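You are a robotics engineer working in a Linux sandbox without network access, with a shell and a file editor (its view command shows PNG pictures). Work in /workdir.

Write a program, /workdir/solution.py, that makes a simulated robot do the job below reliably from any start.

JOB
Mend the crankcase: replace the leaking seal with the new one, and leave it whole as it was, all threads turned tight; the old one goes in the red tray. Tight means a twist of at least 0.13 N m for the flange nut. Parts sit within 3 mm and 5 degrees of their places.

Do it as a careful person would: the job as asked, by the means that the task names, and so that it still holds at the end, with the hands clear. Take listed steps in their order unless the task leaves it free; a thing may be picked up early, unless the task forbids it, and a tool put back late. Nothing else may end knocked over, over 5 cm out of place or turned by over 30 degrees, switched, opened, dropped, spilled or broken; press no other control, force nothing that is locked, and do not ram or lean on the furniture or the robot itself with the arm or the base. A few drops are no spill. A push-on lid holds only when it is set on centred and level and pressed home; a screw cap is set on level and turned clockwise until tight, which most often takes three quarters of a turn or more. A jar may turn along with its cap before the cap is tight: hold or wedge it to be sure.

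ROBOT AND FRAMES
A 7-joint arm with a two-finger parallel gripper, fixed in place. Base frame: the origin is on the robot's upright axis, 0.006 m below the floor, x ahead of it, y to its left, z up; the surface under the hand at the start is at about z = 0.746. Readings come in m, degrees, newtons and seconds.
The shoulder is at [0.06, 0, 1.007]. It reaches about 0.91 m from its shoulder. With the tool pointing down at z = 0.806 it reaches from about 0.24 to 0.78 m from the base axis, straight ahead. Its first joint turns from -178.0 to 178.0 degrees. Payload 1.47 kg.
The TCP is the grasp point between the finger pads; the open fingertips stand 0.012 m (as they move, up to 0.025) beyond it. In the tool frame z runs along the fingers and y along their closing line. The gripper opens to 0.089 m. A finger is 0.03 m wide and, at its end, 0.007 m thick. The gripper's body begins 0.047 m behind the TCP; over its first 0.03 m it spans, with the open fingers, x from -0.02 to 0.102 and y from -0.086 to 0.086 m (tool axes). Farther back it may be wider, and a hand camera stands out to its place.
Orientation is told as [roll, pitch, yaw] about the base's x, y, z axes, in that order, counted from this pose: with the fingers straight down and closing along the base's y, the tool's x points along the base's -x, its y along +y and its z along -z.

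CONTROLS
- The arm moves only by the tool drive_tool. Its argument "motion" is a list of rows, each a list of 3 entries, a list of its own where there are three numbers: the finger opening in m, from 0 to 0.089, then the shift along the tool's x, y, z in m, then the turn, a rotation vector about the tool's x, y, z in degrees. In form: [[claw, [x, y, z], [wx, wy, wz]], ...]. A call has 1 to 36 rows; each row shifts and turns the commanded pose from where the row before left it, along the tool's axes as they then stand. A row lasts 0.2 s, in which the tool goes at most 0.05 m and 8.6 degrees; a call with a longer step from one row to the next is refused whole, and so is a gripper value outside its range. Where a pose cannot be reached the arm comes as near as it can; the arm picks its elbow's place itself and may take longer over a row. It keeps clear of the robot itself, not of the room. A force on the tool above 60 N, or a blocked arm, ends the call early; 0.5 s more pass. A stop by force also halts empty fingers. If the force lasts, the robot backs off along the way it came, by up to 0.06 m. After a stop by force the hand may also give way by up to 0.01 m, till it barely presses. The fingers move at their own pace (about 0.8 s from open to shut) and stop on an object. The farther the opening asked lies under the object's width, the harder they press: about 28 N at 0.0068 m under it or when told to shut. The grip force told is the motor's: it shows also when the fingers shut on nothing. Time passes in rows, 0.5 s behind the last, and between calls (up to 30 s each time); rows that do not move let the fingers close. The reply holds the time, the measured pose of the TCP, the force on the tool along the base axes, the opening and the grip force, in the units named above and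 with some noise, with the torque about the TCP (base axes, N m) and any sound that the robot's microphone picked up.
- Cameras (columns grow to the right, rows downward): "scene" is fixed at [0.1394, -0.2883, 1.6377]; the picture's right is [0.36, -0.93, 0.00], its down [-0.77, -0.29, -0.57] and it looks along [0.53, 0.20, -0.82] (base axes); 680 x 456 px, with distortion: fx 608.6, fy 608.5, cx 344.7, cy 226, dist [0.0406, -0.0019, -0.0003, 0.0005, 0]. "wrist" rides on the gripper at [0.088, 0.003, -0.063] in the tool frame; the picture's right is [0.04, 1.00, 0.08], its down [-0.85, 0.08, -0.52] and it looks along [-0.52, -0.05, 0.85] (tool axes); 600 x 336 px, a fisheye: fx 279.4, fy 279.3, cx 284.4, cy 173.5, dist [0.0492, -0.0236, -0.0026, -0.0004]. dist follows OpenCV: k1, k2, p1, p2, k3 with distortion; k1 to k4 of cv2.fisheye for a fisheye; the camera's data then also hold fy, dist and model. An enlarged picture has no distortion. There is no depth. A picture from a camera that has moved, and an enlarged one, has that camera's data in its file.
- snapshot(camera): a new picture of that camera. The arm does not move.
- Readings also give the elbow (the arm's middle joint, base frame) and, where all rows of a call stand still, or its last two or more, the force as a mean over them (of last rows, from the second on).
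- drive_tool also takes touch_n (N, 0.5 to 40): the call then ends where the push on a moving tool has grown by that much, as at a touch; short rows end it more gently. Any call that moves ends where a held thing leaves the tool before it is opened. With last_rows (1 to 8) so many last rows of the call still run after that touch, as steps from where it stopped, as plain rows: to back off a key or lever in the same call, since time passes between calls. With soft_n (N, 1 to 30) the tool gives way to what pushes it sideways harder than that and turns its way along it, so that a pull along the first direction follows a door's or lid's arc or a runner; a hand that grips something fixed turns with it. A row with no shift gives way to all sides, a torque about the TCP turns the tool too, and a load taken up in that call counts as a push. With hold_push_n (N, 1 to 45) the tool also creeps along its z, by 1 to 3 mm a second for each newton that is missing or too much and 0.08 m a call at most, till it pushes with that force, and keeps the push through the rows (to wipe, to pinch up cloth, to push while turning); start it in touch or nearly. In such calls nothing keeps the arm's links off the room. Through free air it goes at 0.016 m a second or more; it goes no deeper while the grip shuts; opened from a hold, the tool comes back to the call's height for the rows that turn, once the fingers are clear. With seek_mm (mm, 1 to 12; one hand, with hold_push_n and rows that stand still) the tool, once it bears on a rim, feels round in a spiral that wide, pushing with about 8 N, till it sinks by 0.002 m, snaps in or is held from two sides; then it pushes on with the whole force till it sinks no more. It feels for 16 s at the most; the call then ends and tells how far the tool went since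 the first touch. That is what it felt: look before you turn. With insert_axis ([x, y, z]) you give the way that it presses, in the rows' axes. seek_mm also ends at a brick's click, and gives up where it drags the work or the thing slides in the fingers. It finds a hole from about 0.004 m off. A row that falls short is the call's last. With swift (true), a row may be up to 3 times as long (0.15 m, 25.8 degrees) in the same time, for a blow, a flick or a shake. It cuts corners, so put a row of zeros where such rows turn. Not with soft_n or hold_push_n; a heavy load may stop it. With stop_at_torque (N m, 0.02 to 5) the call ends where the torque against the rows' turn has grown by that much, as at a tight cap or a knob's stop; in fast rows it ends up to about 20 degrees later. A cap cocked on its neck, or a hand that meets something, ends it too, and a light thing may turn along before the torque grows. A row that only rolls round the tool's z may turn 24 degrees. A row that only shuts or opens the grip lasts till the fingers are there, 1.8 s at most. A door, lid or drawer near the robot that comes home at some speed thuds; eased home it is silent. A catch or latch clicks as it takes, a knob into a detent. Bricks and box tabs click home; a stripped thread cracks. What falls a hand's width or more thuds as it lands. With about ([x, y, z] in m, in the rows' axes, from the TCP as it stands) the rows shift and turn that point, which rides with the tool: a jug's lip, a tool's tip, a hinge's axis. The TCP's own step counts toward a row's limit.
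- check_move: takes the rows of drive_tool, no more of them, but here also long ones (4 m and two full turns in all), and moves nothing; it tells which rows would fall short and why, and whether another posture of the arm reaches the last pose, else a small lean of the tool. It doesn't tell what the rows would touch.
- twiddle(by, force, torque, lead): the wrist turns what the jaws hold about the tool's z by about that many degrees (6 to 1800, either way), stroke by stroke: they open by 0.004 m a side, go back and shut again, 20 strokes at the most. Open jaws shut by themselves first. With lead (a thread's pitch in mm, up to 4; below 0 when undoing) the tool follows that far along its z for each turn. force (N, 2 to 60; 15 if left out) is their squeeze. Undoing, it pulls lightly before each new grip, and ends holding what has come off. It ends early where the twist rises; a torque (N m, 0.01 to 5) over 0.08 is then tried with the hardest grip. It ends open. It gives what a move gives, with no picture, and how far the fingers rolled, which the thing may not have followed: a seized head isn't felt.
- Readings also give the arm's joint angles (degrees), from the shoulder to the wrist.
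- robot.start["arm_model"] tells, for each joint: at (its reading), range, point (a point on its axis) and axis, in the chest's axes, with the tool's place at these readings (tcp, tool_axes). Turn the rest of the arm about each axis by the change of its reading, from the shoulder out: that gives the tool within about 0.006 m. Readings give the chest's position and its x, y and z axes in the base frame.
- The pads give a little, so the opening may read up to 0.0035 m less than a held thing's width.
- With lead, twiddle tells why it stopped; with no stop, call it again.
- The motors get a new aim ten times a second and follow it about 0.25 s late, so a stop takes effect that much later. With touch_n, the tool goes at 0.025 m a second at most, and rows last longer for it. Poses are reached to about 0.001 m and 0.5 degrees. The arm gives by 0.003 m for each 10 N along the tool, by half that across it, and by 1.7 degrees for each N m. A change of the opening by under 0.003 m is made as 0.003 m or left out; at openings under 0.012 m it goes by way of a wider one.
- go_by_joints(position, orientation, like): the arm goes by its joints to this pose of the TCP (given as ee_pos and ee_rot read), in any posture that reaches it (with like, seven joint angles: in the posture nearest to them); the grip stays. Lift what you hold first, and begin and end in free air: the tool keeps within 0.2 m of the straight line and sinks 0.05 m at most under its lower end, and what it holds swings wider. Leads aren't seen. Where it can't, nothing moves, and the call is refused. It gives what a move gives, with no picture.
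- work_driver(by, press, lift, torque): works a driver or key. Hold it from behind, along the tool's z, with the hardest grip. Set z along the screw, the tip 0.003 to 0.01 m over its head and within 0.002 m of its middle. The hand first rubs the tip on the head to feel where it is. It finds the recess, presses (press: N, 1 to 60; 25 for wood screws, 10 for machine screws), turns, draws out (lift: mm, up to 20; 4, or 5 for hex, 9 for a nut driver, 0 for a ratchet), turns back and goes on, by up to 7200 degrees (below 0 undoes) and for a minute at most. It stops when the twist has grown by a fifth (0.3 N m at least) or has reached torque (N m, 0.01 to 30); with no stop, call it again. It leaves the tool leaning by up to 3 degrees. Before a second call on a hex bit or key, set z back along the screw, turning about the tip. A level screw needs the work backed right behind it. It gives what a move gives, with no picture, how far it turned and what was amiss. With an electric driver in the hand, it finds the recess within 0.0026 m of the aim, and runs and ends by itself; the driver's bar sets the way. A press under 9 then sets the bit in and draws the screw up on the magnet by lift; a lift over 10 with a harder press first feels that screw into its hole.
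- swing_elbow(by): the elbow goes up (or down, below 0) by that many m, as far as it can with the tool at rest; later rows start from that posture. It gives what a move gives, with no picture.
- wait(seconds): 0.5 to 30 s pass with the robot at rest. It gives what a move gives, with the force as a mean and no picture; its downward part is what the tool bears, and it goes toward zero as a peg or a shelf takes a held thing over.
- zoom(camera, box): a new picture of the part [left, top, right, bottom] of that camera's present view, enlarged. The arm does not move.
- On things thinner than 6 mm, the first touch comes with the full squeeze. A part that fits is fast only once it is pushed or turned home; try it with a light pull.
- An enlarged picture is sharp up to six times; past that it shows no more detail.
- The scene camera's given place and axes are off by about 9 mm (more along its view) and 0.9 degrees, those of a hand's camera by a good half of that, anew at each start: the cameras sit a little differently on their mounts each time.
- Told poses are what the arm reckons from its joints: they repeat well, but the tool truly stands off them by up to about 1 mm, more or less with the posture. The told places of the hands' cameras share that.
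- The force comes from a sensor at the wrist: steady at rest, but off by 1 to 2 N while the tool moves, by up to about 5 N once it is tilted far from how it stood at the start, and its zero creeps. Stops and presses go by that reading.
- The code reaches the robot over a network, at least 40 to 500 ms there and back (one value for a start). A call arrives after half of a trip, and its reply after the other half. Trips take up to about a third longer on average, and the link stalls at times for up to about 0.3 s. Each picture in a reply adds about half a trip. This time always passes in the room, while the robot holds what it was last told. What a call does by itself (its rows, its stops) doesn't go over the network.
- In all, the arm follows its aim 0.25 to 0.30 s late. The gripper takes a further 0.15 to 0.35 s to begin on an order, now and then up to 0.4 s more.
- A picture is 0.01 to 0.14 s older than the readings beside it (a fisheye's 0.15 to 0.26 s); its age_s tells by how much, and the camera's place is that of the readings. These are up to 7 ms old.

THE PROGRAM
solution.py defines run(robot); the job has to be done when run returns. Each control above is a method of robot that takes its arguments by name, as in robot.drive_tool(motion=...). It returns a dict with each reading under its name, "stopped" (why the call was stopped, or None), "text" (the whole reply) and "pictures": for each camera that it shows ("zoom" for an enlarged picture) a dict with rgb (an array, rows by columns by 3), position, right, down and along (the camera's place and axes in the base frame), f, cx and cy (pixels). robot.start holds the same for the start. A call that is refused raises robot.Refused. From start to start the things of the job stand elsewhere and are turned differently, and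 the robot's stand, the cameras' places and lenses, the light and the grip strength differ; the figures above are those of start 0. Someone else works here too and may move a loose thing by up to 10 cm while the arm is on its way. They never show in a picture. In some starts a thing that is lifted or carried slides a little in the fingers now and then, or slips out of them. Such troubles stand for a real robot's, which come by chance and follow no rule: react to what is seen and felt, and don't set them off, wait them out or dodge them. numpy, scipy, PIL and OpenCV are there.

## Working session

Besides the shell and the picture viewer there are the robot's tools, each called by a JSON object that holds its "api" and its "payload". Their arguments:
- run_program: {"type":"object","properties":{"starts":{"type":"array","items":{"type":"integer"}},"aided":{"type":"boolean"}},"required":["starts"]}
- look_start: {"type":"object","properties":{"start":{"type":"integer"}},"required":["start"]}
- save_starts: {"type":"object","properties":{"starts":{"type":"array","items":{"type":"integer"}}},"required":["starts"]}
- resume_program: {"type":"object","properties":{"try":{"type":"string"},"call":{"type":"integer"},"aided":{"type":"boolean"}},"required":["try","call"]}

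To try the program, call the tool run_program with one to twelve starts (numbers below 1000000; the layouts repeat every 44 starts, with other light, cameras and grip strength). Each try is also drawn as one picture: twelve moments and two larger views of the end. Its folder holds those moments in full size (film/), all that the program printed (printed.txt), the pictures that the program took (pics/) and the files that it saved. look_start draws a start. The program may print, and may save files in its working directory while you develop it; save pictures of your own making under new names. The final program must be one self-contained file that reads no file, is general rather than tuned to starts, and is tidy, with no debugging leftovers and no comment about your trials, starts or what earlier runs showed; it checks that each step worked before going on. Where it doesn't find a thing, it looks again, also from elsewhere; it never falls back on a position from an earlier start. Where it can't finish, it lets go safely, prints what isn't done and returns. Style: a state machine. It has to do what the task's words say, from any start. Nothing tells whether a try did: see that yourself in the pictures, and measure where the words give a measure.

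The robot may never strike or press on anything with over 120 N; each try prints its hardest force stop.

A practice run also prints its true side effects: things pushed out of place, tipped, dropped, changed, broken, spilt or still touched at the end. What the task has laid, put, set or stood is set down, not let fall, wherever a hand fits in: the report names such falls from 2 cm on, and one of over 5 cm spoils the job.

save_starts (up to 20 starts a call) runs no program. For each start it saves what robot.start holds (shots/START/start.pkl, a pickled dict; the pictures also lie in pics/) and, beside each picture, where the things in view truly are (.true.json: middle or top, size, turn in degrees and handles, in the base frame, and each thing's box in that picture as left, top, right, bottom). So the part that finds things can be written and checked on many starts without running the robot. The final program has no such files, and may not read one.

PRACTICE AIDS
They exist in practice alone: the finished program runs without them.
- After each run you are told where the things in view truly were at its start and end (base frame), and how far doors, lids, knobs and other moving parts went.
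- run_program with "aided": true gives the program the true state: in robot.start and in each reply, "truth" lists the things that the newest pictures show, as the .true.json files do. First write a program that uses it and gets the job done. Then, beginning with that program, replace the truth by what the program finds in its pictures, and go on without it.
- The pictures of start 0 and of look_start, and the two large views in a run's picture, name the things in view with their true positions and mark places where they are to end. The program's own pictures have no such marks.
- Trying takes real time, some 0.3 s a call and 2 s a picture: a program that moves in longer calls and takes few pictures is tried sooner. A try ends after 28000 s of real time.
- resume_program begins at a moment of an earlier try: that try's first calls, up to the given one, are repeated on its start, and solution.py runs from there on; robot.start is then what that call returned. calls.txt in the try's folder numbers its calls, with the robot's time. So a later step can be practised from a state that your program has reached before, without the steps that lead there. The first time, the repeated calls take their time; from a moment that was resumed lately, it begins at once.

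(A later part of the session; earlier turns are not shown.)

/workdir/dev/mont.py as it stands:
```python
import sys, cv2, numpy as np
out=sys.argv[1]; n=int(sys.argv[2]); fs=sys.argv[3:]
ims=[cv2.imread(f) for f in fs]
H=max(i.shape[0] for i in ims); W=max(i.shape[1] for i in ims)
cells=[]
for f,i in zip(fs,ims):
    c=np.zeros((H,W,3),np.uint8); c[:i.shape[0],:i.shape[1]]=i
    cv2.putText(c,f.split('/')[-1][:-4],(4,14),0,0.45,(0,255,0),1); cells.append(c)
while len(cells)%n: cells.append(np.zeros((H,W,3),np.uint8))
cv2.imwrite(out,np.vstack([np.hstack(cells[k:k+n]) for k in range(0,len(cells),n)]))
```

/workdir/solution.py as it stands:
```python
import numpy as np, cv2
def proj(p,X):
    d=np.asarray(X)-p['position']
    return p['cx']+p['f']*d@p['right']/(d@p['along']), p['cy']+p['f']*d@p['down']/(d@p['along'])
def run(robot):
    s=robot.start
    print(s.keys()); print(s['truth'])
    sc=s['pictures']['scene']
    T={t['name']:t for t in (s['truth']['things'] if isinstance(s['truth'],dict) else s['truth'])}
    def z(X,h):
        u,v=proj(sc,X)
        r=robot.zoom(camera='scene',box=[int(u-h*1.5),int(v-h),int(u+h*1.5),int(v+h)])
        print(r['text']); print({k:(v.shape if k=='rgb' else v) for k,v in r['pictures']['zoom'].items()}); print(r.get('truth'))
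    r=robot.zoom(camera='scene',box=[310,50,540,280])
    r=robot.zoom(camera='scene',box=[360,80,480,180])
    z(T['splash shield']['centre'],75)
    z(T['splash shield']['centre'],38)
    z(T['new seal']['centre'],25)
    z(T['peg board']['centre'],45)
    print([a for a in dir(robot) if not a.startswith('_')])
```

View /workdir/view/m.png

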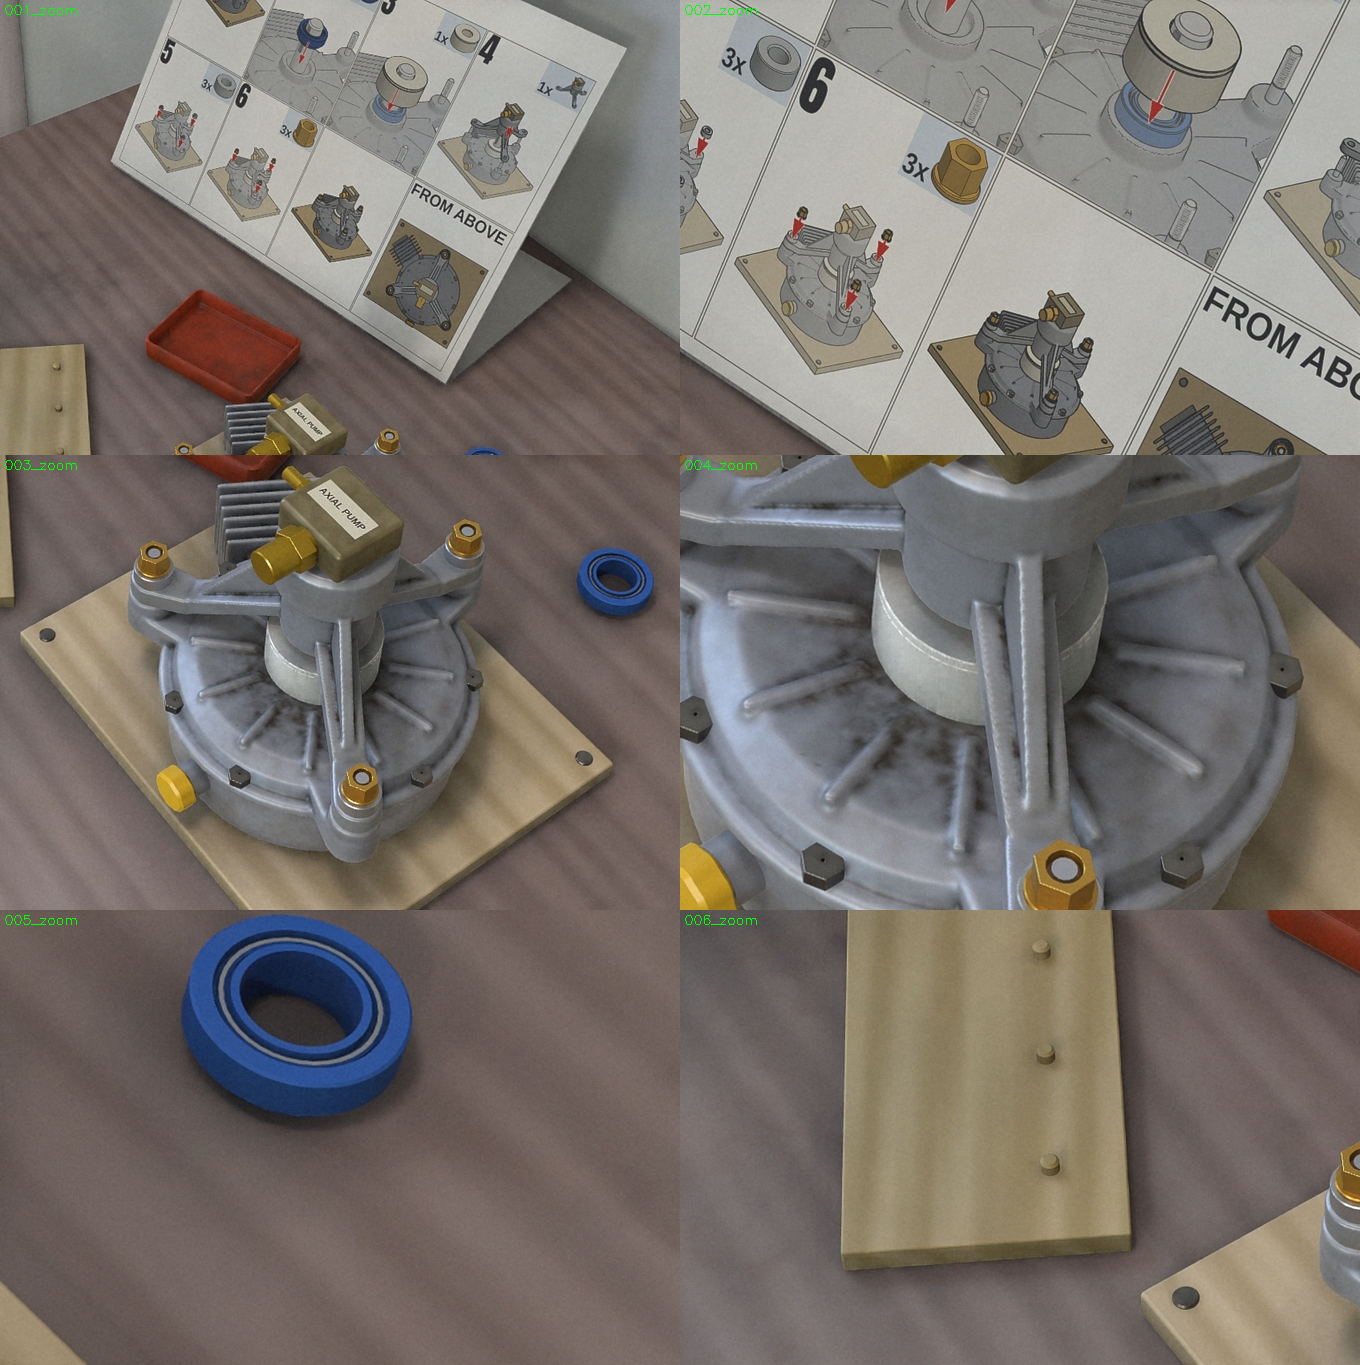

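```bash
cd /workdir && cat > dev/layout.py <<'E'
import pickle, json, numpy as np
def truth(s):
    T={}
    for c in ('scene','wrist'):
        for t in json.load(open(f'shots/{s}/pics/000_{c}.true.json'))['things']:
            T.setdefault(t['name'],{})[tuple(np.round(t.get('centre',t.get('top')),2))]=t
    return {k:list(v.values()) for k,v in T.items()}
if __name__=='__main__':
  for s in list(range(44))+[44,88]:
    T=truth(s); sh=T['splash shield'][0]; c=np.array(sh['centre']); a=np.radians(sh['yaw']+90)
    R=np.array([[np.cos(a),np.sin(a)],[-np.sin(a),np.cos(a)]])
    def rel(n):
        if n not in T: return '-'
        t=T[n][0]; p=np.array(t.get('centre',t.get('top'))); q=R@(p[:2]-c[:2])
        return '(%4d,%4d) r%.2f y%4d'%(q[0]*1e3,q[1]*1e3,np.hypot(*p[:2]),(t['yaw']-sh['yaw']+180)%360-180)
    N=np.array([t['centre'] for t in T['flange nut']])
    print('%2d r%.2f az%4d yaw%4d R%.1f tbl%.3f'%(s,np.hypot(*c[:2]),np.degrees(np.arctan2(c[1],c[0])),sh['yaw']+90,1e3*np.linalg.norm(N[:,:2]-c[:2],axis=1).mean(),T['new seal'][0]['foot_top_z'][0]),'seal',rel('new seal'),T['new seal'][0]['tilt'],'tray',rel('red tray'),'peg',rel('peg board'))
E
python3 dev/layout.py
cat > dev/lib0.py <<'E'
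import numpy as np, cv2, time
from scipy.spatial.transform import Rotation as Rot
R0=np.diag([-1.,1.,-1.])
def RM(rpy): return Rot.from_euler('xyz',rpy,degrees=True).as_matrix()@R0
def down(yaw): return RM([0,0,yaw])
def rpy(R): return Rot.from_matrix(R@R0).as_euler('xyz',degrees=True)
class Arm:
    def __init__(s,robot):
        s.r=robot; s.take(robot.start); s.claw=min(0.089,robot.start['width'])
    def take(s,rep,tag=''):
        s.last=rep; s.p=np.array(rep['ee_pos']); s.R=RM(rep['ee_rot'])
        if tag: print(tag,'t',rep['clock'],rep['ee_pos'],rep['ee_rot'],'F',rep['contact_force'],'T',rep['ft_torque'],'w',rep['width'],rep['gripper_force'],'stop',rep['stopped'],'J',rep['joint angles'])
        return rep
    def rows(s,p,R,claw,step=0.04,ang=8.):
        dp=np.asarray(p)-s.p; w=Rot.from_matrix(s.R.T@R).as_rotvec()
        n=max(1,int(np.ceil(max(np.linalg.norm(dp)/step,np.degrees(np.linalg.norm(w))/ang))))
        out=[]
        for i in range(n):
            Ri=s.R@Rot.from_rotvec(w*i/n).as_matrix()
            out.append([claw,(Ri.T@dp/n).tolist(),np.degrees(w/n).tolist()])
        return out
    def move(s,p,R=None,claw=None,step=0.04,ang=8.,tag='move',**kw):
        R=s.R if R is None else R
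        if claw is not None: s.claw=claw
        rows=s.rows(p,R,s.claw,step,ang)
        for k in range(0,len(rows),36):
            rep=s.take(s.r.drive_tool(motion=rows[k:k+36],**kw),tag)
            if rep['stopped']: break
        return rep
    def grip(s,claw,tag='grip',n=1):
        s.claw=claw
        return s.take(s.r.drive_tool(motion=[[claw,[0,0,0],[0,0,0]]]*n),tag)
    def jump(s,p,yaw,tag='jump'):
        az=np.degrees(np.arctan2(p[1],p[0]-0.06))
        like=[az,20,0,100,0,80,(az-yaw+360)%360-180]
        return s.take(s.r.go_by_joints(position=list(map(float,p)),orientation=[0,0,float(yaw)],like=like),tag)
def things(rep):
    T={}
    for t in rep['truth']: T.setdefault(t['name'],[]).append(t)
    return T
def project(p,X):
    d=np.atleast_2d(X)-p['position']
    x,y,z=d@p['right'],d@p['down'],d@p['along']
    if p.get('model')=='fisheye':
        r=np.hypot(x,y)+1e-12; th=np.arctan2(r,z); k=p['dist']
        td=th*(1+k[0]*th**2+k[1]*th**4+k[2]*th**6+k[3]*th**8); a,b=x/r*td,y/r*td
    else:
        a,b=x/z,y/z
        if 'dist' in p:
            k=p['dist']; r2=a*a+b*b; g=1+k[0]*r2+k[1]*r2*r2; a,b=a*g,b*g
    return np.c_[p['cx']+p['f']*a,p['cy']+p.get('fy',p['f'])*b]
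E
cat dev/lib0.py > solution.py; cat >> solution.py <<'E'
def run(robot):
    A=Arm(robot); T=things(robot.start)
    c=np.array(T['splash shield'][0]['centre']); N=[np.array(t['centre']) for t in T['flange nut']]
    t=time.time()
    r=A.jump([c[0],c[1],1.05],170); print(time.time()-t, r.keys(), r.get('pictures',{}).keys()); t=time.time()
    r=A.move([c[0]+0.02,c[1],1.02],down(168)); print(time.time()-t, r.keys(), r.get('pictures',{}).keys()); print(r['text']); t=time.time()
    r=robot.snapshot(camera='wrist'); print(time.time()-t, r.keys(),r['text']); t=time.time()
    for i in range(3): A.grip(0.089)
    n=N[0]
    A.move([n[0],n[1],0.95],down(168),claw=0.03)
    A.move([n[0],n[1],0.89],down(168),claw=0.03)
    r=robot.snapshot(camera='wrist'); p=r['pictures']['wrist']
    u,v=project(p,n)[0]; t=time.time()
    r=robot.zoom(camera='wrist',box=[u-50,v-28,u+50,v+28]); print(time.time()-t,r.keys(),r['text'],{k:(v.shape if k=='rgb' else v) for k,v in r['pictures']['zoom'].items()},{k:(v.shape if k=='rgb' else v) for k,v in p.items()},u,v)
    r=robot.zoom(camera='wrist',box=[u-50,v-50,u+50,v+50]); print(r['text'],{k:(v.shape if k=='rgb' else v) for k,v in r['pictures']['zoom'].items()})
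    r=robot.zoom(camera='wrist',box=[0,0,600,336]); print(r['text'],{k:(v.shape if k=='rgb' else v) for k,v in r['pictures']['zoom'].items()})
    r=robot.zoom(camera='wrist',box=[450,200,550,300]); print(r['text'],{k:(v.shape if k=='rgb' else v) for k,v in r['pictures']['zoom'].items()})
    r=robot.snapshot(camera='scene')
E
```

```text
 0 r0.65 az -17 yaw -12 R88.1 tbl0.746 seal (-242,  84) r0.40 y-170 0 tray (  69, 250) r0.74 y  -3 peg ( -82, 255) r0.60 y  13
 1 r0.59 az -17 yaw -11 R86.9 tbl0.735 seal ( 171,-105) r0.78 y -67 0 tray (  73, 222) r0.68 y   4 peg (-110, 217) r0.50 y -23
 2 r0.62 az -69 yaw -53 R87.8 tbl0.743 seal (  69,-131) r0.73 y  37 0 tray (  60, 237) r0.66 y   2 peg -
 3 r0.59 az  -7 yaw   4 R88.2 tbl0.738 seal (-114, -84) r0.51 y  14 0 tray (  74, 205) r0.66 y  -6 peg ( -93, 298) r0.52 y  60
 4 r0.58 az -14 yaw  -7 R90.3 tbl0.735 seal ( 127,-125) r0.73 y-160 0 tray (  78, 259) r0.68 y   0 peg -
 5 r0.65 az  -2 yaw   3 R87.2 tbl0.738 seal (-132, 141) r0.52 y  28 0 tray (  71, 295) r0.75 y  25 peg -
 6 r0.64 az -12 yaw   5 R85.3 tbl0.730 seal (-119,-127) r0.58 y-149 0 tray (  67, 195) r0.67 y  -2 peg -
 7 r0.63 az -43 yaw -35 R89.2 tbl0.743 seal ( -53,-215) r0.65 y-144 0 tray (  79, 269) r0.73 y  -2 peg -
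 8 r0.58 az   6 yaw  11 R92.0 tbl0.747 seal ( 177,  32) r0.76 y -13 0 tray (  71, 223) r0.68 y   1 peg (-103, 261) r0.52 y  29
 9 r0.58 az  -6 yaw   2 R87.1 tbl0.735 seal ( 124,-134) r0.73 y-133 0 tray (  66, 279) r0.67 y  -2 peg -
10 r0.58 az -10 yaw  -2 R86.5 tbl0.739 seal ( 188, -21) r0.77 y -47 0 tray (  95, 205) r0.68 y  18 peg ( -76, 239) r0.52 y -30
11 r0.60 az   9 yaw  14 R87.0 tbl0.748 seal (  55,-161) r0.68 y -97 0 tray ( 218, -18) r0.81 y  71 peg -
12 r0.57 az -17 yaw  -6 R86.8 tbl0.732 seal ( 126,-156) r0.74 y  -2 0 tray (  83, 204) r0.65 y  -4 peg ( -78, 210) r0.49 y  -7
13 r0.60 az -40 yaw -32 R91.8 tbl0.741 seal (  80,-237) r0.75 y-138 0 tray (  63, 222) r0.68 y  11 peg -
14 r0.67 az -10 yaw   3 R84.9 tbl0.749 seal (  90,-203) r0.83 y 109 0 tray (  81, 229) r0.74 y   3 peg -
15 r0.61 az -16 yaw -11 R85.1 tbl0.742 seal (-147, 175) r0.48 y 163 0 tray ( 114, 216) r0.74 y   5 peg -
16 r0.63 az   9 yaw  11 R86.9 tbl0.731 seal (-153, -22) r0.47 y -36 0 tray (  76, 206) r0.73 y -21 peg (-103, 262) r0.58 y  14
17 r0.67 az -15 yaw  -4 R90.2 tbl0.743 seal (-179, -61) r0.52 y-124 0 tray (  82, 274) r0.75 y -16 peg -
18 r0.64 az  -1 yaw   8 R89.5 tbl0.733 seal (  93,-221) r0.80 y-130 0 tray (  80, 286) r0.73 y  18 peg -
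19 r0.59 az -46 yaw -37 R91.5 tbl0.750 seal (-136, -65) r0.48 y 102 0 tray (  66, 255) r0.67 y   6 peg ( -84, 288) r0.53 y  26
20 r0.65 az -18 yaw  -7 R92.0 tbl0.738 seal (  62,-228) r0.78 y-139 0 tray (  79, 243) r0.72 y  -6 peg ( -74, 225) r0.57 y  -8
21 r0.63 az -18 yaw -11 R89.9 tbl0.740 seal ( 132,-112) r0.78 y-160 0 tray (  73, 227) r0.71 y  -3 peg ( -84, 229) r0.56 y -18
22 r0.62 az -27 yaw -14 R91.5 tbl0.750 seal ( 105,-212) r0.79 y-120 0 tray (  62, 247) r0.67 y   5 peg -
23 r0.63 az -10 yaw  -3 R86.8 tbl0.746 seal (  65,-126) r0.72 y  65 0 tray (  70, 200) r0.70 y   0 peg ( -79, 210) r0.56 y   8
24 r0.65 az  11 yaw  13 R91.8 tbl0.733 seal ( 140,  90) r0.80 y 104 0 tray (  90, 289) r0.79 y -24 peg -
25 r0.56 az  -8 yaw   0 R88.5 tbl0.746 seal ( 172, -54) r0.74 y  93 0 tray (  74, 247) r0.65 y   1 peg -
26 r0.60 az   0 yaw   3 R87.8 tbl0.741 seal (  71,-160) r0.70 y 114 0 tray (  84, 285) r0.73 y  20 peg -
27 r0.60 az -51 yaw -51 R86.0 tbl0.736 seal ( 154, -90) r0.76 y-102 0 tray ( 203,  17) r0.80 y-127 peg ( -51, 283) r0.61 y  57
28 r0.58 az -16 yaw  -6 R90.8 tbl0.733 seal ( 153,  31) r0.73 y  14 0 tray (  78, 225) r0.66 y   2 peg ( -71, 222) r0.51 y  -2
29 r0.62 az -15 yaw -15 R86.6 tbl0.747 seal ( 114,-150) r0.75 y 165 0 tray - peg -
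30 r0.66 az   6 yaw  14 R85.5 tbl0.743 seal ( 185,  77) r0.84 y 106 0 tray (  65, 272) r0.75 y -10 peg -
31 r0.67 az -17 yaw -13 R89.1 tbl0.748 seal (  11,-173) r0.72 y  23 0 tray (  80, 245) r0.78 y -10 peg -
32 r0.62 az   9 yaw  11 R91.1 tbl0.739 seal ( 142,-142) r0.78 y-119 0 tray (  77, 227) r0.73 y   6 peg -
33 r0.61 az -14 yaw -11 R89.9 tbl0.747 seal ( 215, -24) r0.83 y-133 0 tray (  92, 242) r0.74 y  -7 peg -
34 r0.60 az  12 yaw  14 R85.8 tbl0.742 seal (-112, 103) r0.50 y-118 0 tray (  73, 223) r0.71 y   8 peg ( -94, 243) r0.56 y  37
35 r0.62 az   9 yaw  10 R90.2 tbl0.735 seal (  33,-150) r0.67 y-105 0 tray (  99, 207) r0.75 y   7 peg ( -71, 299) r0.62 y -38
36 r0.69 az  -9 yaw   1 R85.2 tbl0.730 seal ( -41,-214) r0.73 y-130 0 tray (  78, 243) r0.77 y -21 peg -
37 r0.64 az -38 yaw -41 R90.8 tbl0.730 seal (  -4,-164) r0.65 y-124 0 tray (  83, 286) r0.79 y   1 peg ( -73, 241) r0.63 y  35
38 r0.58 az -24 yaw -13 R89.2 tbl0.749 seal ( 144,  46) r0.71 y -26 0 tray (  69, 270) r0.65 y   7 peg -
39 r0.58 az -14 yaw   4 R89.2 tbl0.739 seal (-110,-176) r0.56 y-141 0 tray (  81, 271) r0.63 y  -3 peg -
40 r0.57 az -13 yaw  -3 R86.6 tbl0.733 seal ( -97,-117) r0.52 y  39 0 tray ( 104, 200) r0.68 y -12 peg ( -56, 280) r0.54 y  26
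41 r0.67 az  -9 yaw  -7 R84.9 tbl0.748 seal (-110,  10) r0.56 y  72 0 tray (  94, 242) r0.79 y -15 peg -
42 r0.67 az   1 yaw   5 R85.1 tbl0.742 seal (-124, -99) r0.56 y  99 0 tray (  64, 197) r0.75 y   4 peg -
43 r0.67 az   3 yaw  14 R92.0 tbl0.734 seal ( 183,-100) r0.87 y   7 0 tray (  70, 254) r0.74 y  11 peg (-110, 266) r0.57 y  31
44 r0.65 az -17 yaw -12 R88.1 tbl0.746 seal (-242,  84) r0.40 y-170 0 tray (  69, 250) r0.74 y  -3 peg -
88 r0.65 az -17 yaw -12 R88.1 tbl0.746 seal (-242,  84) r0.40 y-170 0 tray (  69, 250) r0.74 y  -3 peg ( -82, 255) r0.60 y  13
```

{"api": "run_program", "payload": {"starts": [0], "aided": true}}

```text
start 0: the program ran to its end; ended at 12 s after 14 calls; force stops 0; side effects: none; picture: runs/006_start0/film.png
truly, at the start (base frame, m): splash shield middle [0.62, -0.192, 0.824], turned -102.0 degrees; three-legged pump middle [0.641, -0.196, 0.87], turned -102.0 degrees; steel spacer middle [0.706, -0.21, 0.833], turned -102.0 degrees; steel spacer middle [0.593, -0.108, 0.833], turned -102.0 degrees; steel spacer middle [0.561, -0.257, 0.833], turned -102.0 degrees; new seal middle [0.4, -0.059, 0.752], turned 88.0 degrees; flange nut middle [0.706, -0.21, 0.842], turned -102.0 degrees; flange nut middle [0.592, -0.108, 0.842], turned -102.0 degrees; flange nut middle [0.561, -0.257, 0.842], turned -102.0 degrees; red tray top [0.74, 0.039, 0.75], turned -105.0 degrees; peg board middle [0.592, 0.075, 0.753], turned -89.0 degrees
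truly, at the end (base frame, m): splash shield middle [0.62, -0.192, 0.824], turned -102.0 degrees; three-legged pump middle [0.641, -0.196, 0.87], turned -102.0 degrees; steel spacer middle [0.706, -0.21, 0.833], turned -102.0 degrees; steel spacer middle [0.561, -0.257, 0.833], turned -102.0 degrees; new seal middle [0.4, -0.059, 0.752], turned 88.0 degrees; flange nut middle [0.706, -0.21, 0.842], turned -102.0 degrees; flange nut middle [0.561, -0.257, 0.842], turned -102.0 degrees; red tray top [0.74, 0.039, 0.75], turned -105.0 degrees; red tray middle [0.74, 0.039, 0.757], turned -105.0 degrees; leaflet middle [0.91, 0.03, 0.874], turned -105.0 degrees; peg board middle [0.592, 0.075, 0.753], turned -89.0 degrees; engine flywheel middle [0.879, -0.514, 0.769], turned 106.0 degrees
6] [0.0, -0.1, 168.1] F [0.3, 0.2, 0.3] T [-0.02, 0.04, 0.0] w 0.0888 0.1 stop None J [-17.9, 28.4, -0.6, 69.9, 0.3, 81.8, -6.6]
grip t 7.7 [0.6401, -0.192, 1.0197] [0.0, -0.1, 168.1] F [0.2, 0.2, 0.3] T [-0.02, 0.02, 0.0] w 0.0888 0.0 stop None J [-17.9, 28.4, -0.6, 69.9, 0.3, 81.8, -6.6]
grip t 8.5 [0.6401, -0.192, 1.0197] [0.0, -0.1, 168.1] F [0.0, 0.2, 0.3] T [-0.02, 0.01, -0.01] w 0.0888 0.0 stop None J [-17.9, 28.4, -0.6, 69.9, 0.3, 81.8, -6.6]
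move t 10.2 [0.7057, -0.21, 0.9505] [0.0, -0.1, 168.1] F [0.3, 0.0, 0.0] T [0.02, 0.05, 0.0] w 0.03 0.1 stop None J [-17.7, 48.5, -0.6, 48.5, 0.4, 83.2, -6.3]
move t 11.2 [0.7063, -0.2095, 0.8906] [0.0, 0.1, 168.1] F [-0.2, 0.2, 0.2] T [-0.04, -0.03, -0.01] w 0.03 0.1 stop None J [-17.6, 48.0, -0.6, 59.1, 0.5, 72.8, -6.3]
1.0858211517333984 dict_keys(['stopped', 'text', '5.85 times; it has an f, cx and cy of its own', 'truth', 'pictures']) 5.85 times; it has an f, cx and cy of its own {'position': array([ 0.7917, -0.2294,  0.953 ]), 'right': array([-0.1657, -0.9828, -0.0809]), 'down': array([-0.8498,  0.1008,  0.5174]), 'along': array([-0.5003,  0.1544, -0.8519]), 'f': 1635.7, 'cx': 249.8, 'cy': 95.2, 'age_s': 0.205, 'rgb': (600, 600, 3)} {'position': array([ 0.7918, -0.2294,  0.9535]), 'right': array([-0.1656, -0.9828, -0.0808]), 'down': array([-0.8502,  0.1008,  0.5167]), 'along': array([-0.4997,  0.1542, -0.8524]), 'f': 279.4, 'cx': 284.4, 'cy': 173.5, 'fy': 279.3, 'dist': array([ 0.0492, -0.0236, -0.0026, -0.0004]), 'model': 'fisheye', 'age_s': 0.202, 'rgb': (336, 600, 3)} 292.5945378162262 207.61845988266086
5.78 times; it has an f, cx and cy of its own {'position': array([ 0.7917, -0.2294,  0.9527]), 'right': array([-0.1657, -0.9829, -0.0807]), 'down': array([-0.8498,  0.1008,  0.5173]), 'along': array([-0.5003,  0.1542, -0.852 ]), 'f': 1614.9, 'cx': 249.7, 'cy': 93.6, 'age_s': 0.185, 'rgb': (600, 600, 3)}
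0.50 times; it has an f, cx and cy of its own {'position': array([ 0.7917, -0.2295,  0.9527]), 'right': array([-0.1656, -0.9829, -0.0807]), 'down': array([-0.8499,  0.1008,  0.5172]), 'along': array([-0.5002,  0.1542, -0.8521]), 'f': 139.9, 'cx': 299.8, 'cy': 299.8, 'age_s': 0.208, 'rgb': (600, 600, 3)}
2.56 times; it has an f, cx and cy of its own {'position': array([ 0.7917, -0.2295,  0.9527]), 'right': array([-0.1656, -0.9829, -0.0807]), 'down': array([-0.8499,  0.1008,  0.5172]), 'along': array([-0.5002,  0.1542, -0.8521]), 'f': 713.9, 'cx': -473.9, 'cy': 6.0, 'age_s': 0.188, 'rgb': (600, 600, 3)}
```

```bash
cd /workdir; head -c 3000 runs/006_start0/printed.txt; cat runs/006_start0/calls.txt; ls runs/006_start0/pics/*.png; python3 dev/mont.py view/m.png 3 $(ls runs/006_start0/pics/*.png | tail -n +3)
```

```text
jump t 3.6 [0.6199, -0.1923, 1.0498] [0.0, 0.0, 169.9] F [0.2, 0.1, -0.1] T [-0.01, 0.04, 0.0] w 0.0888 0.1 stop None J [-18.6, 24.2, -0.4, 71.3, 0.2, 84.5, -9.0]
1.5552270412445068 dict_keys(['stopped', 'text', 'clock', 'ee_pos', 'ee_rot', 'contact_force', 'ft_torque', 'width', 'gripper_force', 'joint angles', 'elbow', 'chest position', 'chest axes', 'truth', 'pictures']) dict_keys([])
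move t 5.2 [0.64, -0.1923, 1.0208] [0.0, -0.1, 168.1] F [0.0, 0.1, 0.0] T [-0.02, 0.01, 0.0] w 0.0888 0.0 stop None J [-17.9, 28.4, -0.6, 69.8, 0.3, 82.0, -6.6]
0.6238946914672852 dict_keys(['stopped', 'text', 'clock', 'ee_pos', 'ee_rot', 'contact_force', 'ft_torque', 'width', 'gripper_force', 'joint angles', 'elbow', "joints allow a turn about the tool's z of", 'chest position', 'chest axes', 'truth', 'pictures']) dict_keys([])
clock: 5.2
ee_pos: [0.64, -0.1923, 1.0208]
ee_rot: [0.0, -0.1, 168.1]
contact_force: [0.0, 0.1, 0.0]
ft_torque: [-0.02, 0.01, 0.0]
width: 0.0888
gripper_force: 0.0
joint angles: [-17.9, 28.4, -0.6, 69.8, 0.3, 82.0, -6.6]
elbow: [0.2359, -0.058, 1.24]
joints allow a turn about the tool's z of: [190.0, -180.0]
chest position: [0.0, 0.0001, 1.007]
chest axes: [[1.0, 0.0, 0.0], [0.0, 1.0, 0.0], [0.0, 0.0, 1.0]]
1.5203464031219482 dict_keys(['stopped', 'text', 'taken', 'truth', 'pictures']) taken
grip t 6.9 [0.6401, -0.192, 1.0196] [0.0, -0.1, 168.1] F [0.3, 0.2, 0.3] T [-0.02, 0.04, 0.0] w 0.0888 0.1 stop None J [-17.9, 28.4, -0.6, 69.9, 0.3, 81.8, -6.6]
grip t 7.7 [0.6401, -0.192, 1.0197] [0.0, -0.1, 168.1] F [0.2, 0.2, 0.3] T [-0.02, 0.02, 0.0] w 0.0888 0.0 stop None J [-17.9, 28.4, -0.6, 69.9, 0.3, 81.8, -6.6]
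grip t 8.5 [0.6401, -0.192, 1.0197] [0.0, -0.1, 168.1] F [0.0, 0.2, 0.3] T [-0.02, 0.01, -0.01] w 0.0888 0.0 stop None J [-17.9, 28.4, -0.6, 69.9, 0.3, 81.8, -6.6]
move t 10.2 [0.7057, -0.21, 0.9505] [0.0, -0.1, 168.1] F [0.3, 0.0, 0.0] T [0.02, 0.05, 0.0] w 0.03 0.1 stop None J [-17.7, 48.5, -0.6, 48.5, 0.4, 83.2, -6.3]
move t 11.2 [0.7063, -0.2095, 0.8906] [0.0, 0.1, 168.1] F [-0.2, 0.2, 0.2] T [-0.04, -0.03, -0.01] w 0.03 0.1 stop None J [-17.6, 48.0, -0.6, 59.1, 0.5, 72.8, -6.3]
1.0858211517333984 dict_keys(['stopped', 'text', '5.85 times; it has an f, cx and cy of its own', 'truth', 'pictures']) 5.85 times; it has an f, cx and cy of its own {'position': array([ 0.7917, -0.2294,  0.953 ]), 'right': array([-0.1657, -0.9828, -0.0809]), 'down': array([-0.8498,  0.1008,  0.5174]), 'along': array([-0.5003,  0.1544, -0.8519]), 'f': 1635.7, 'cx': 249.8, 'cy': 95.2, 'age_s': 0.205, 'rgb': (600, 600, 3)} {'position': array([ 0.7918, -0.2294,  0.9535]), 'right': array([-0.1656, -0.9828, -0.0808]), 'down': array([-0.8502,  0.1008,  0.5167]), 'along': array([-0.4997,  0.1542, -0.8524]), 'f': 279.4, 'cx': 284.4, 'cy': 173.5, 'fy': 279.3, 'dist': array([ 0.0492, -0.0236, -0.0026, -0.0004]), 'model': 'fisheye', 'age_s': 0.202, 'rgb': (336, 600, 3)} 292.5945378162262 207.61845988266086
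5.78 times; it has an f, cx and cy of its own {'position': ar1 3.6 s go_by_joints
2 5.2 s drive_tool
3 5.3 s snapshot
4 6.9 s drive_tool
5 7.7 s drive_tool
6 8.5 s drive_tool
7 10.2 s drive_tool
8 11.2 s drive_tool
9 11.3 s snapshot
10 11.4 s zoom
11 11.5 s zoom
12 11.6 s zoom
13 11.6 s zoom
14 11.7 s snapshot
runs/006_start0/pics/000_scene.png
runs/006_start0/pics/000_wrist.png
runs/006_start0/pics/004_wrist.png
runs/006_start0/pics/011_wrist.png
runs/006_start0/pics/012_zoom.png
runs/006_start0/pics/013_zoom.png
runs/006_start0/pics/014_zoom.png
runs/006_start0/pics/015_zoom.png
runs/006_start0/pics/016_scene.png
```

View /workdir/view/m.png

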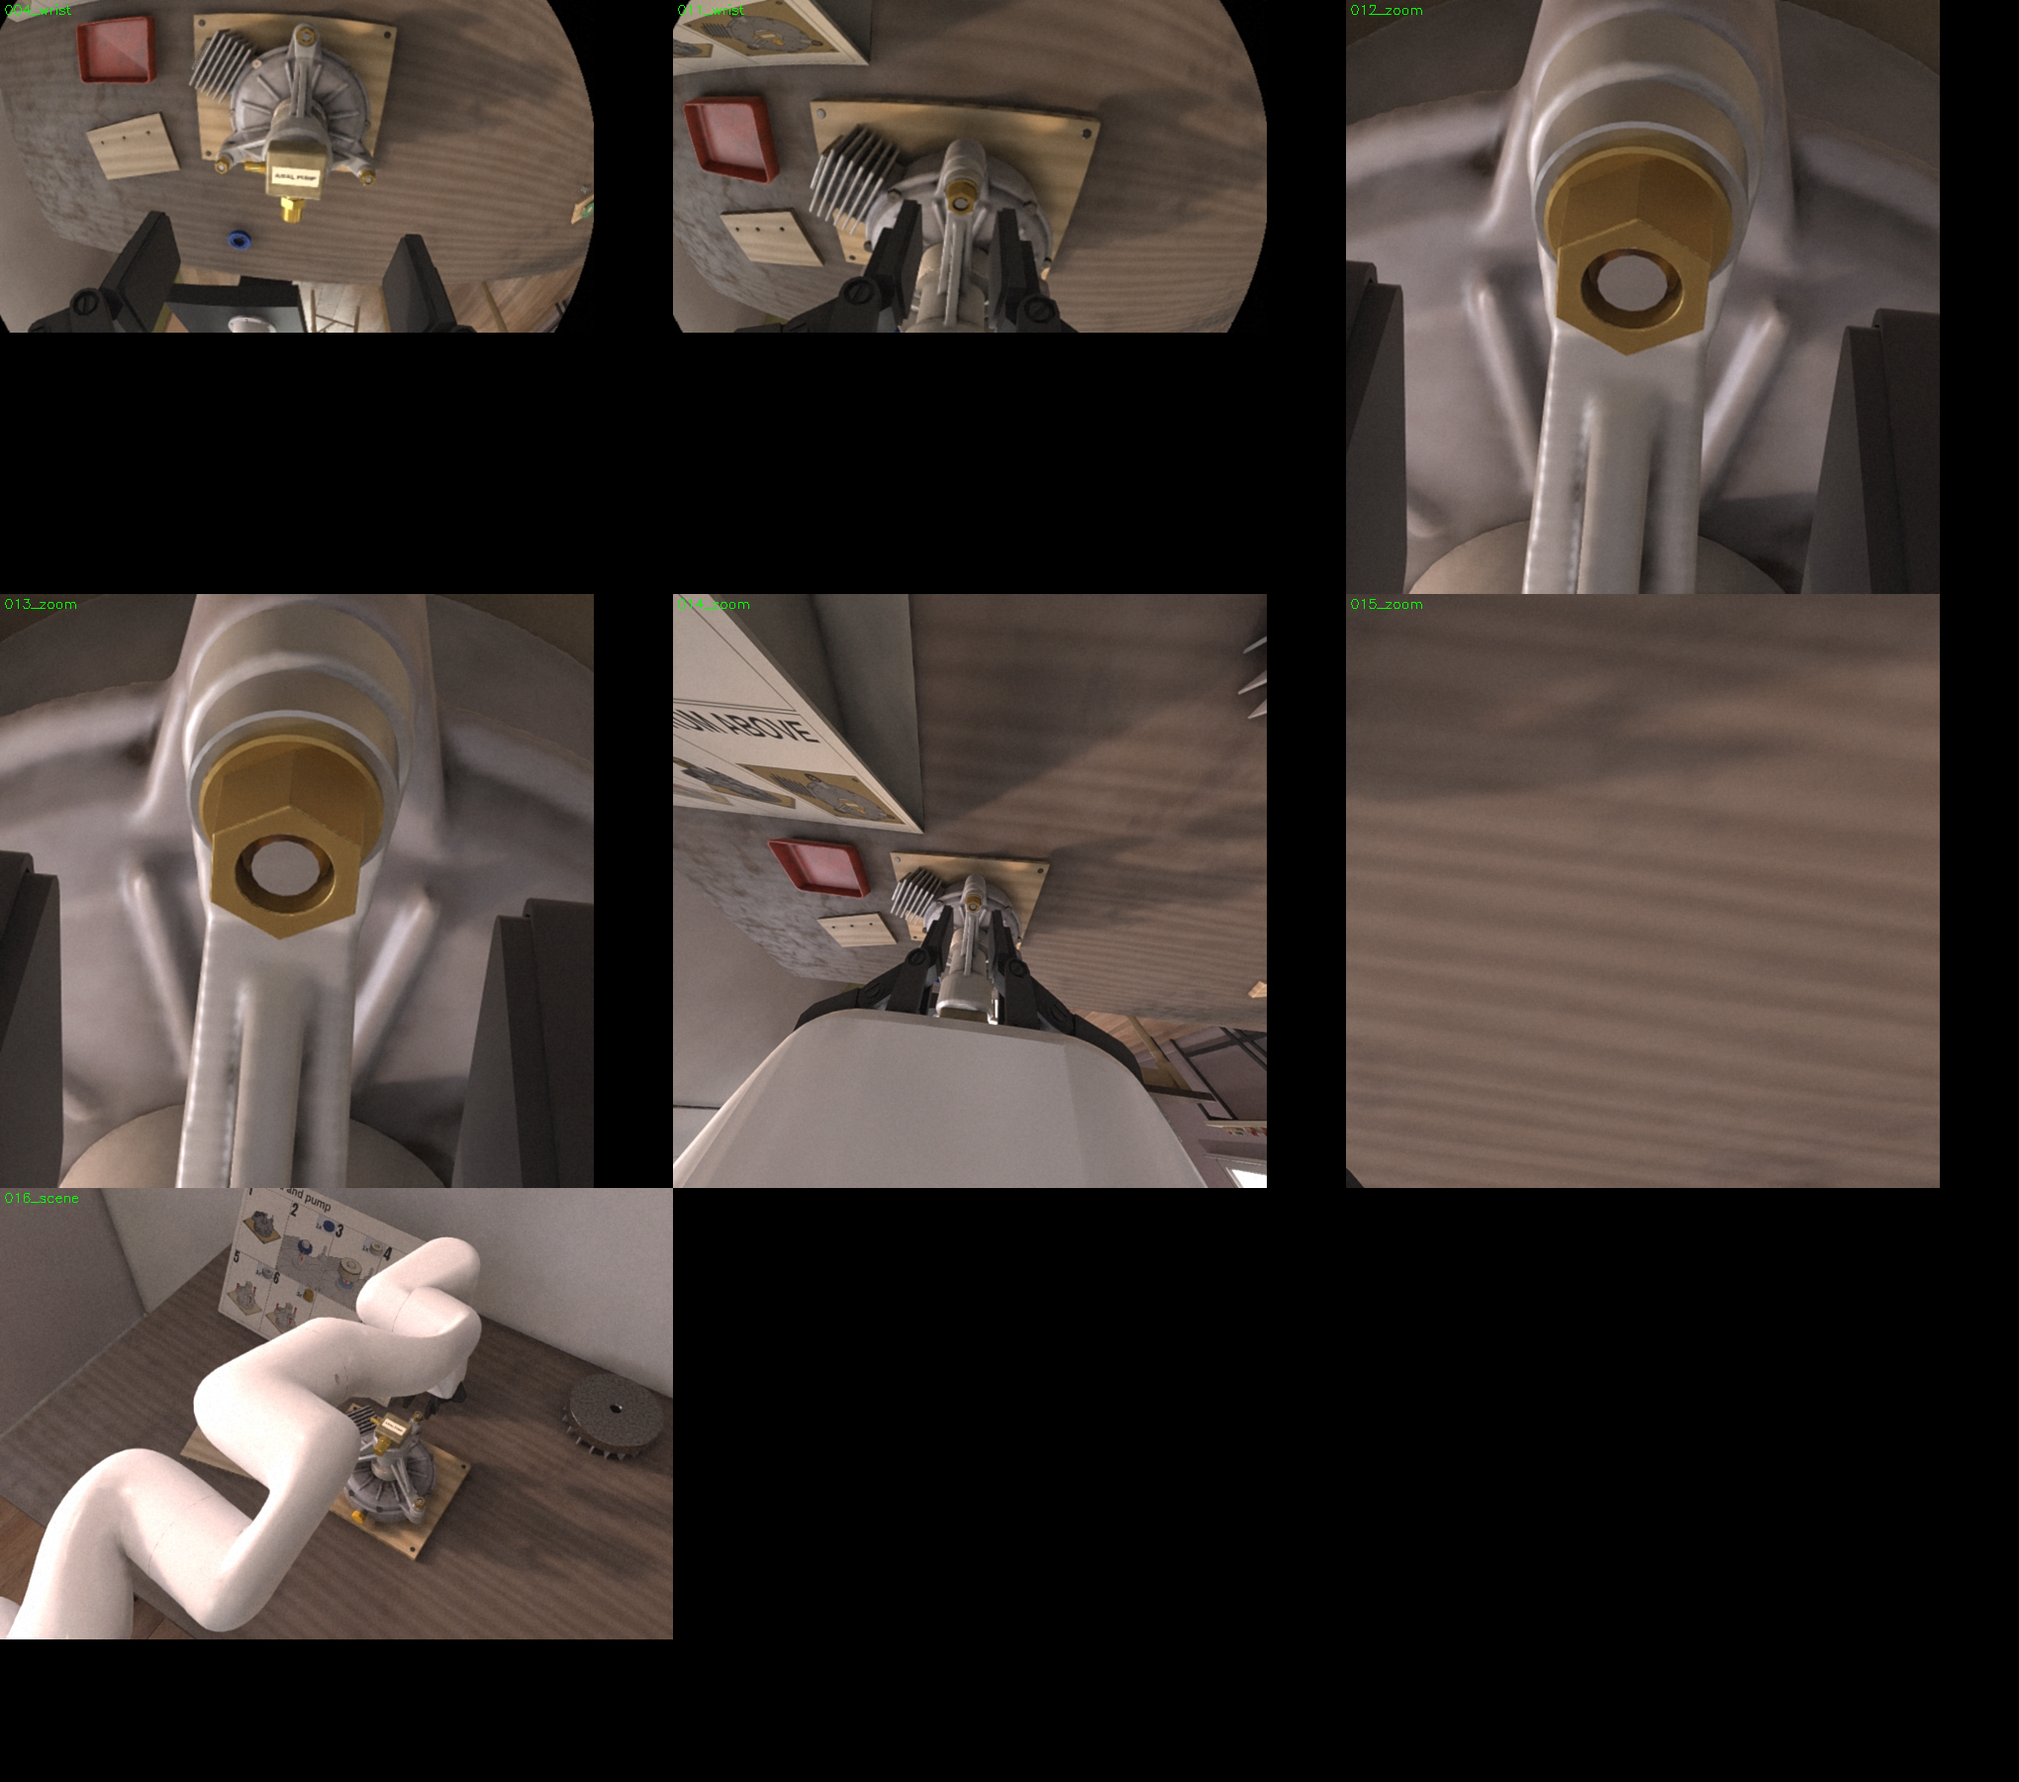

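```bash
cd /workdir && cat >> dev/lib0.py <<'E'
_log=open('log.txt','w')
def print(*a):
    _log.write(' '.join(str(x) for x in a)+'\n'); _log.flush()
class Eye:
    def __init__(s,robot,A):
        s.r=robot; s.A=A
        P=robot.start.get('pictures') or {}
        s.w=P.get('wrist') or robot.snapshot(camera='wrist')['pictures']['wrist']
        s.s=P.get('scene') or robot.snapshot(camera='scene')['pictures']['scene']
        s.t=A.R.T@(s.w['position']-A.p); s.C=A.R.T@np.c_[s.w['right'],s.w['down'],s.w['along']]
    def wrist(s,X,h=50):
        C=s.A.R@s.C; p=dict(s.w,position=s.A.p+s.A.R@s.t,right=C[:,0],down=C[:,1],along=C[:,2])
        u,v=project(p,X)[0]; u=np.clip(u,h,600-h); v=np.clip(v,h,336-h)
        return s.r.zoom(camera='wrist',box=[u-h,v-h,u+h,v+h])
    def scene(s,X,h=38):
        u,v=project(s.s,X)[0]; u=np.clip(u,1.5*h,680-1.5*h); v=np.clip(v,h,456-h)
        return s.r.zoom(camera='scene',box=[u-1.5*h,v-h,u+1.5*h,v+h])
def extra(r):
    return [l for l in r['text'].split('\n') if l.split(':')[0] not in ('clock','ee_pos','ee_rot','contact_force','ft_torque','width','gripper_force','joint angles','elbow','chest position','chest axes')]
E
cat dev/lib0.py > solution.py; cat >> solution.py <<'E'
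def run(robot):
    A=Arm(robot); E=Eye(robot,A); T=things(robot.start)
    c=np.array(T['splash shield'][0]['centre']); N=[np.array(t['centre']) for t in T['flange nut']]
    zt=T['new seal'][0]['foot_top_z'][0]; print('table',zt)
    yaw=T['splash shield'][0]['yaw']+270
    q=np.array([c[0]-0.05,c[1]-0.28,1.0])
    A.jump(q,yaw)
    for w in (0.089,0.07,0.05,0.035,0.02,0.012,0.0):
        A.move([q[0],q[1],zt+0.04],down(yaw),claw=w,tag='')
        A.grip(w,tag='')
        r=A.move([q[0],q[1],zt],step=0.0015,touch_n=3,tag='touch')
        r=A.take(robot.wait(seconds=0.6),'wait'); print('   w',w,'tip',r['ee_pos'][2]-zt)
    print(extra(r))
    A.move([q[0],q[1],1.0],claw=0.025)
    n=N[0]
    A.move([n[0],n[1],1.0],down(yaw))
    A.move([n[0],n[1],n[2]+0.04])
    A.move([n[0],n[1],n[2]-0.002+0.025],step=0.005,touch_n=5)
    A.take(robot.wait(seconds=0.6),'wait')
    E.wrist(n); E.scene(n)
    A.grip(0.008); E.wrist(n)
    for by in (-60,-120,-360,-360,-720,-720):
        t=time.time()
        r=A.take(robot.twiddle(by=by,lead=-1.25,torque=0.5,force=25),'twiddle %d'%by); print(extra(r),time.time()-t)
        r2=E.wrist(n); print([t for t in r2['truth'] if t['name']=='flange nut'])
        E.scene(n)
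        if r['gripper_force']>5: break
E
```

```text
(no output)
```

{"api": "run_program", "payload": {"starts": [1], "aided": true}}

```text
start 1: the program ran to its end; ended at 247 s after 56 calls; force stops 0; side effects: sc nut0 is still touched; picture: runs/007_start1/film.png
truly, at the start (base frame, m): splash shield middle [0.566, -0.18, 0.812], turned -101.0 degrees; three-legged pump middle [0.587, -0.184, 0.857], turned -101.0 degrees; steel spacer middle [0.651, -0.196, 0.82], turned -101.0 degrees; steel spacer middle [0.537, -0.098, 0.82], turned -101.0 degrees; steel spacer middle [0.509, -0.246, 0.82], turned -101.0 degrees; new seal middle [0.714, -0.316, 0.741], turned -168.0 degrees; flange nut middle [0.651, -0.196, 0.829], turned -101.0 degrees; flange nut middle [0.537, -0.098, 0.829], turned -101.0 degrees; flange nut middle [0.509, -0.246, 0.829], turned -101.0 degrees; red tray top [0.681, 0.024, 0.739], turned -97.0 degrees; peg board middle [0.499, 0.055, 0.742], turned -124.0 degrees
truly, at the end (base frame, m): splash shield middle [0.566, -0.18, 0.812], turned -101.0 degrees; three-legged pump middle [0.587, -0.184, 0.857], turned -101.0 degrees; steel spacer middle [0.651, -0.196, 0.82], turned -101.0 degrees; steel spacer middle [0.537, -0.098, 0.82], turned -101.0 degrees; steel spacer middle [0.509, -0.246, 0.82], turned -101.0 degrees; new seal middle [0.714, -0.316, 0.741], turned -168.0 degrees; flange nut middle [0.65, -0.196, 0.842], turned 0.0 degrees; flange nut middle [0.537, -0.098, 0.829], turned -101.0 degrees; flange nut middle [0.509, -0.246, 0.829], turned -101.0 degrees; red tray top [0.681, 0.024, 0.739], turned -97.0 degrees; red tray middle [0.681, 0.024, 0.745], turned -97.0 degrees; peg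 board middle [0.499, 0.055, 0.742], turned -124.0 degrees; engine flywheel middle [0.774, -0.484, 0.755], turned -138.0 degrees; leaflet middle [0.907, 0.108, 0.875], turned -108.0 degrees
```

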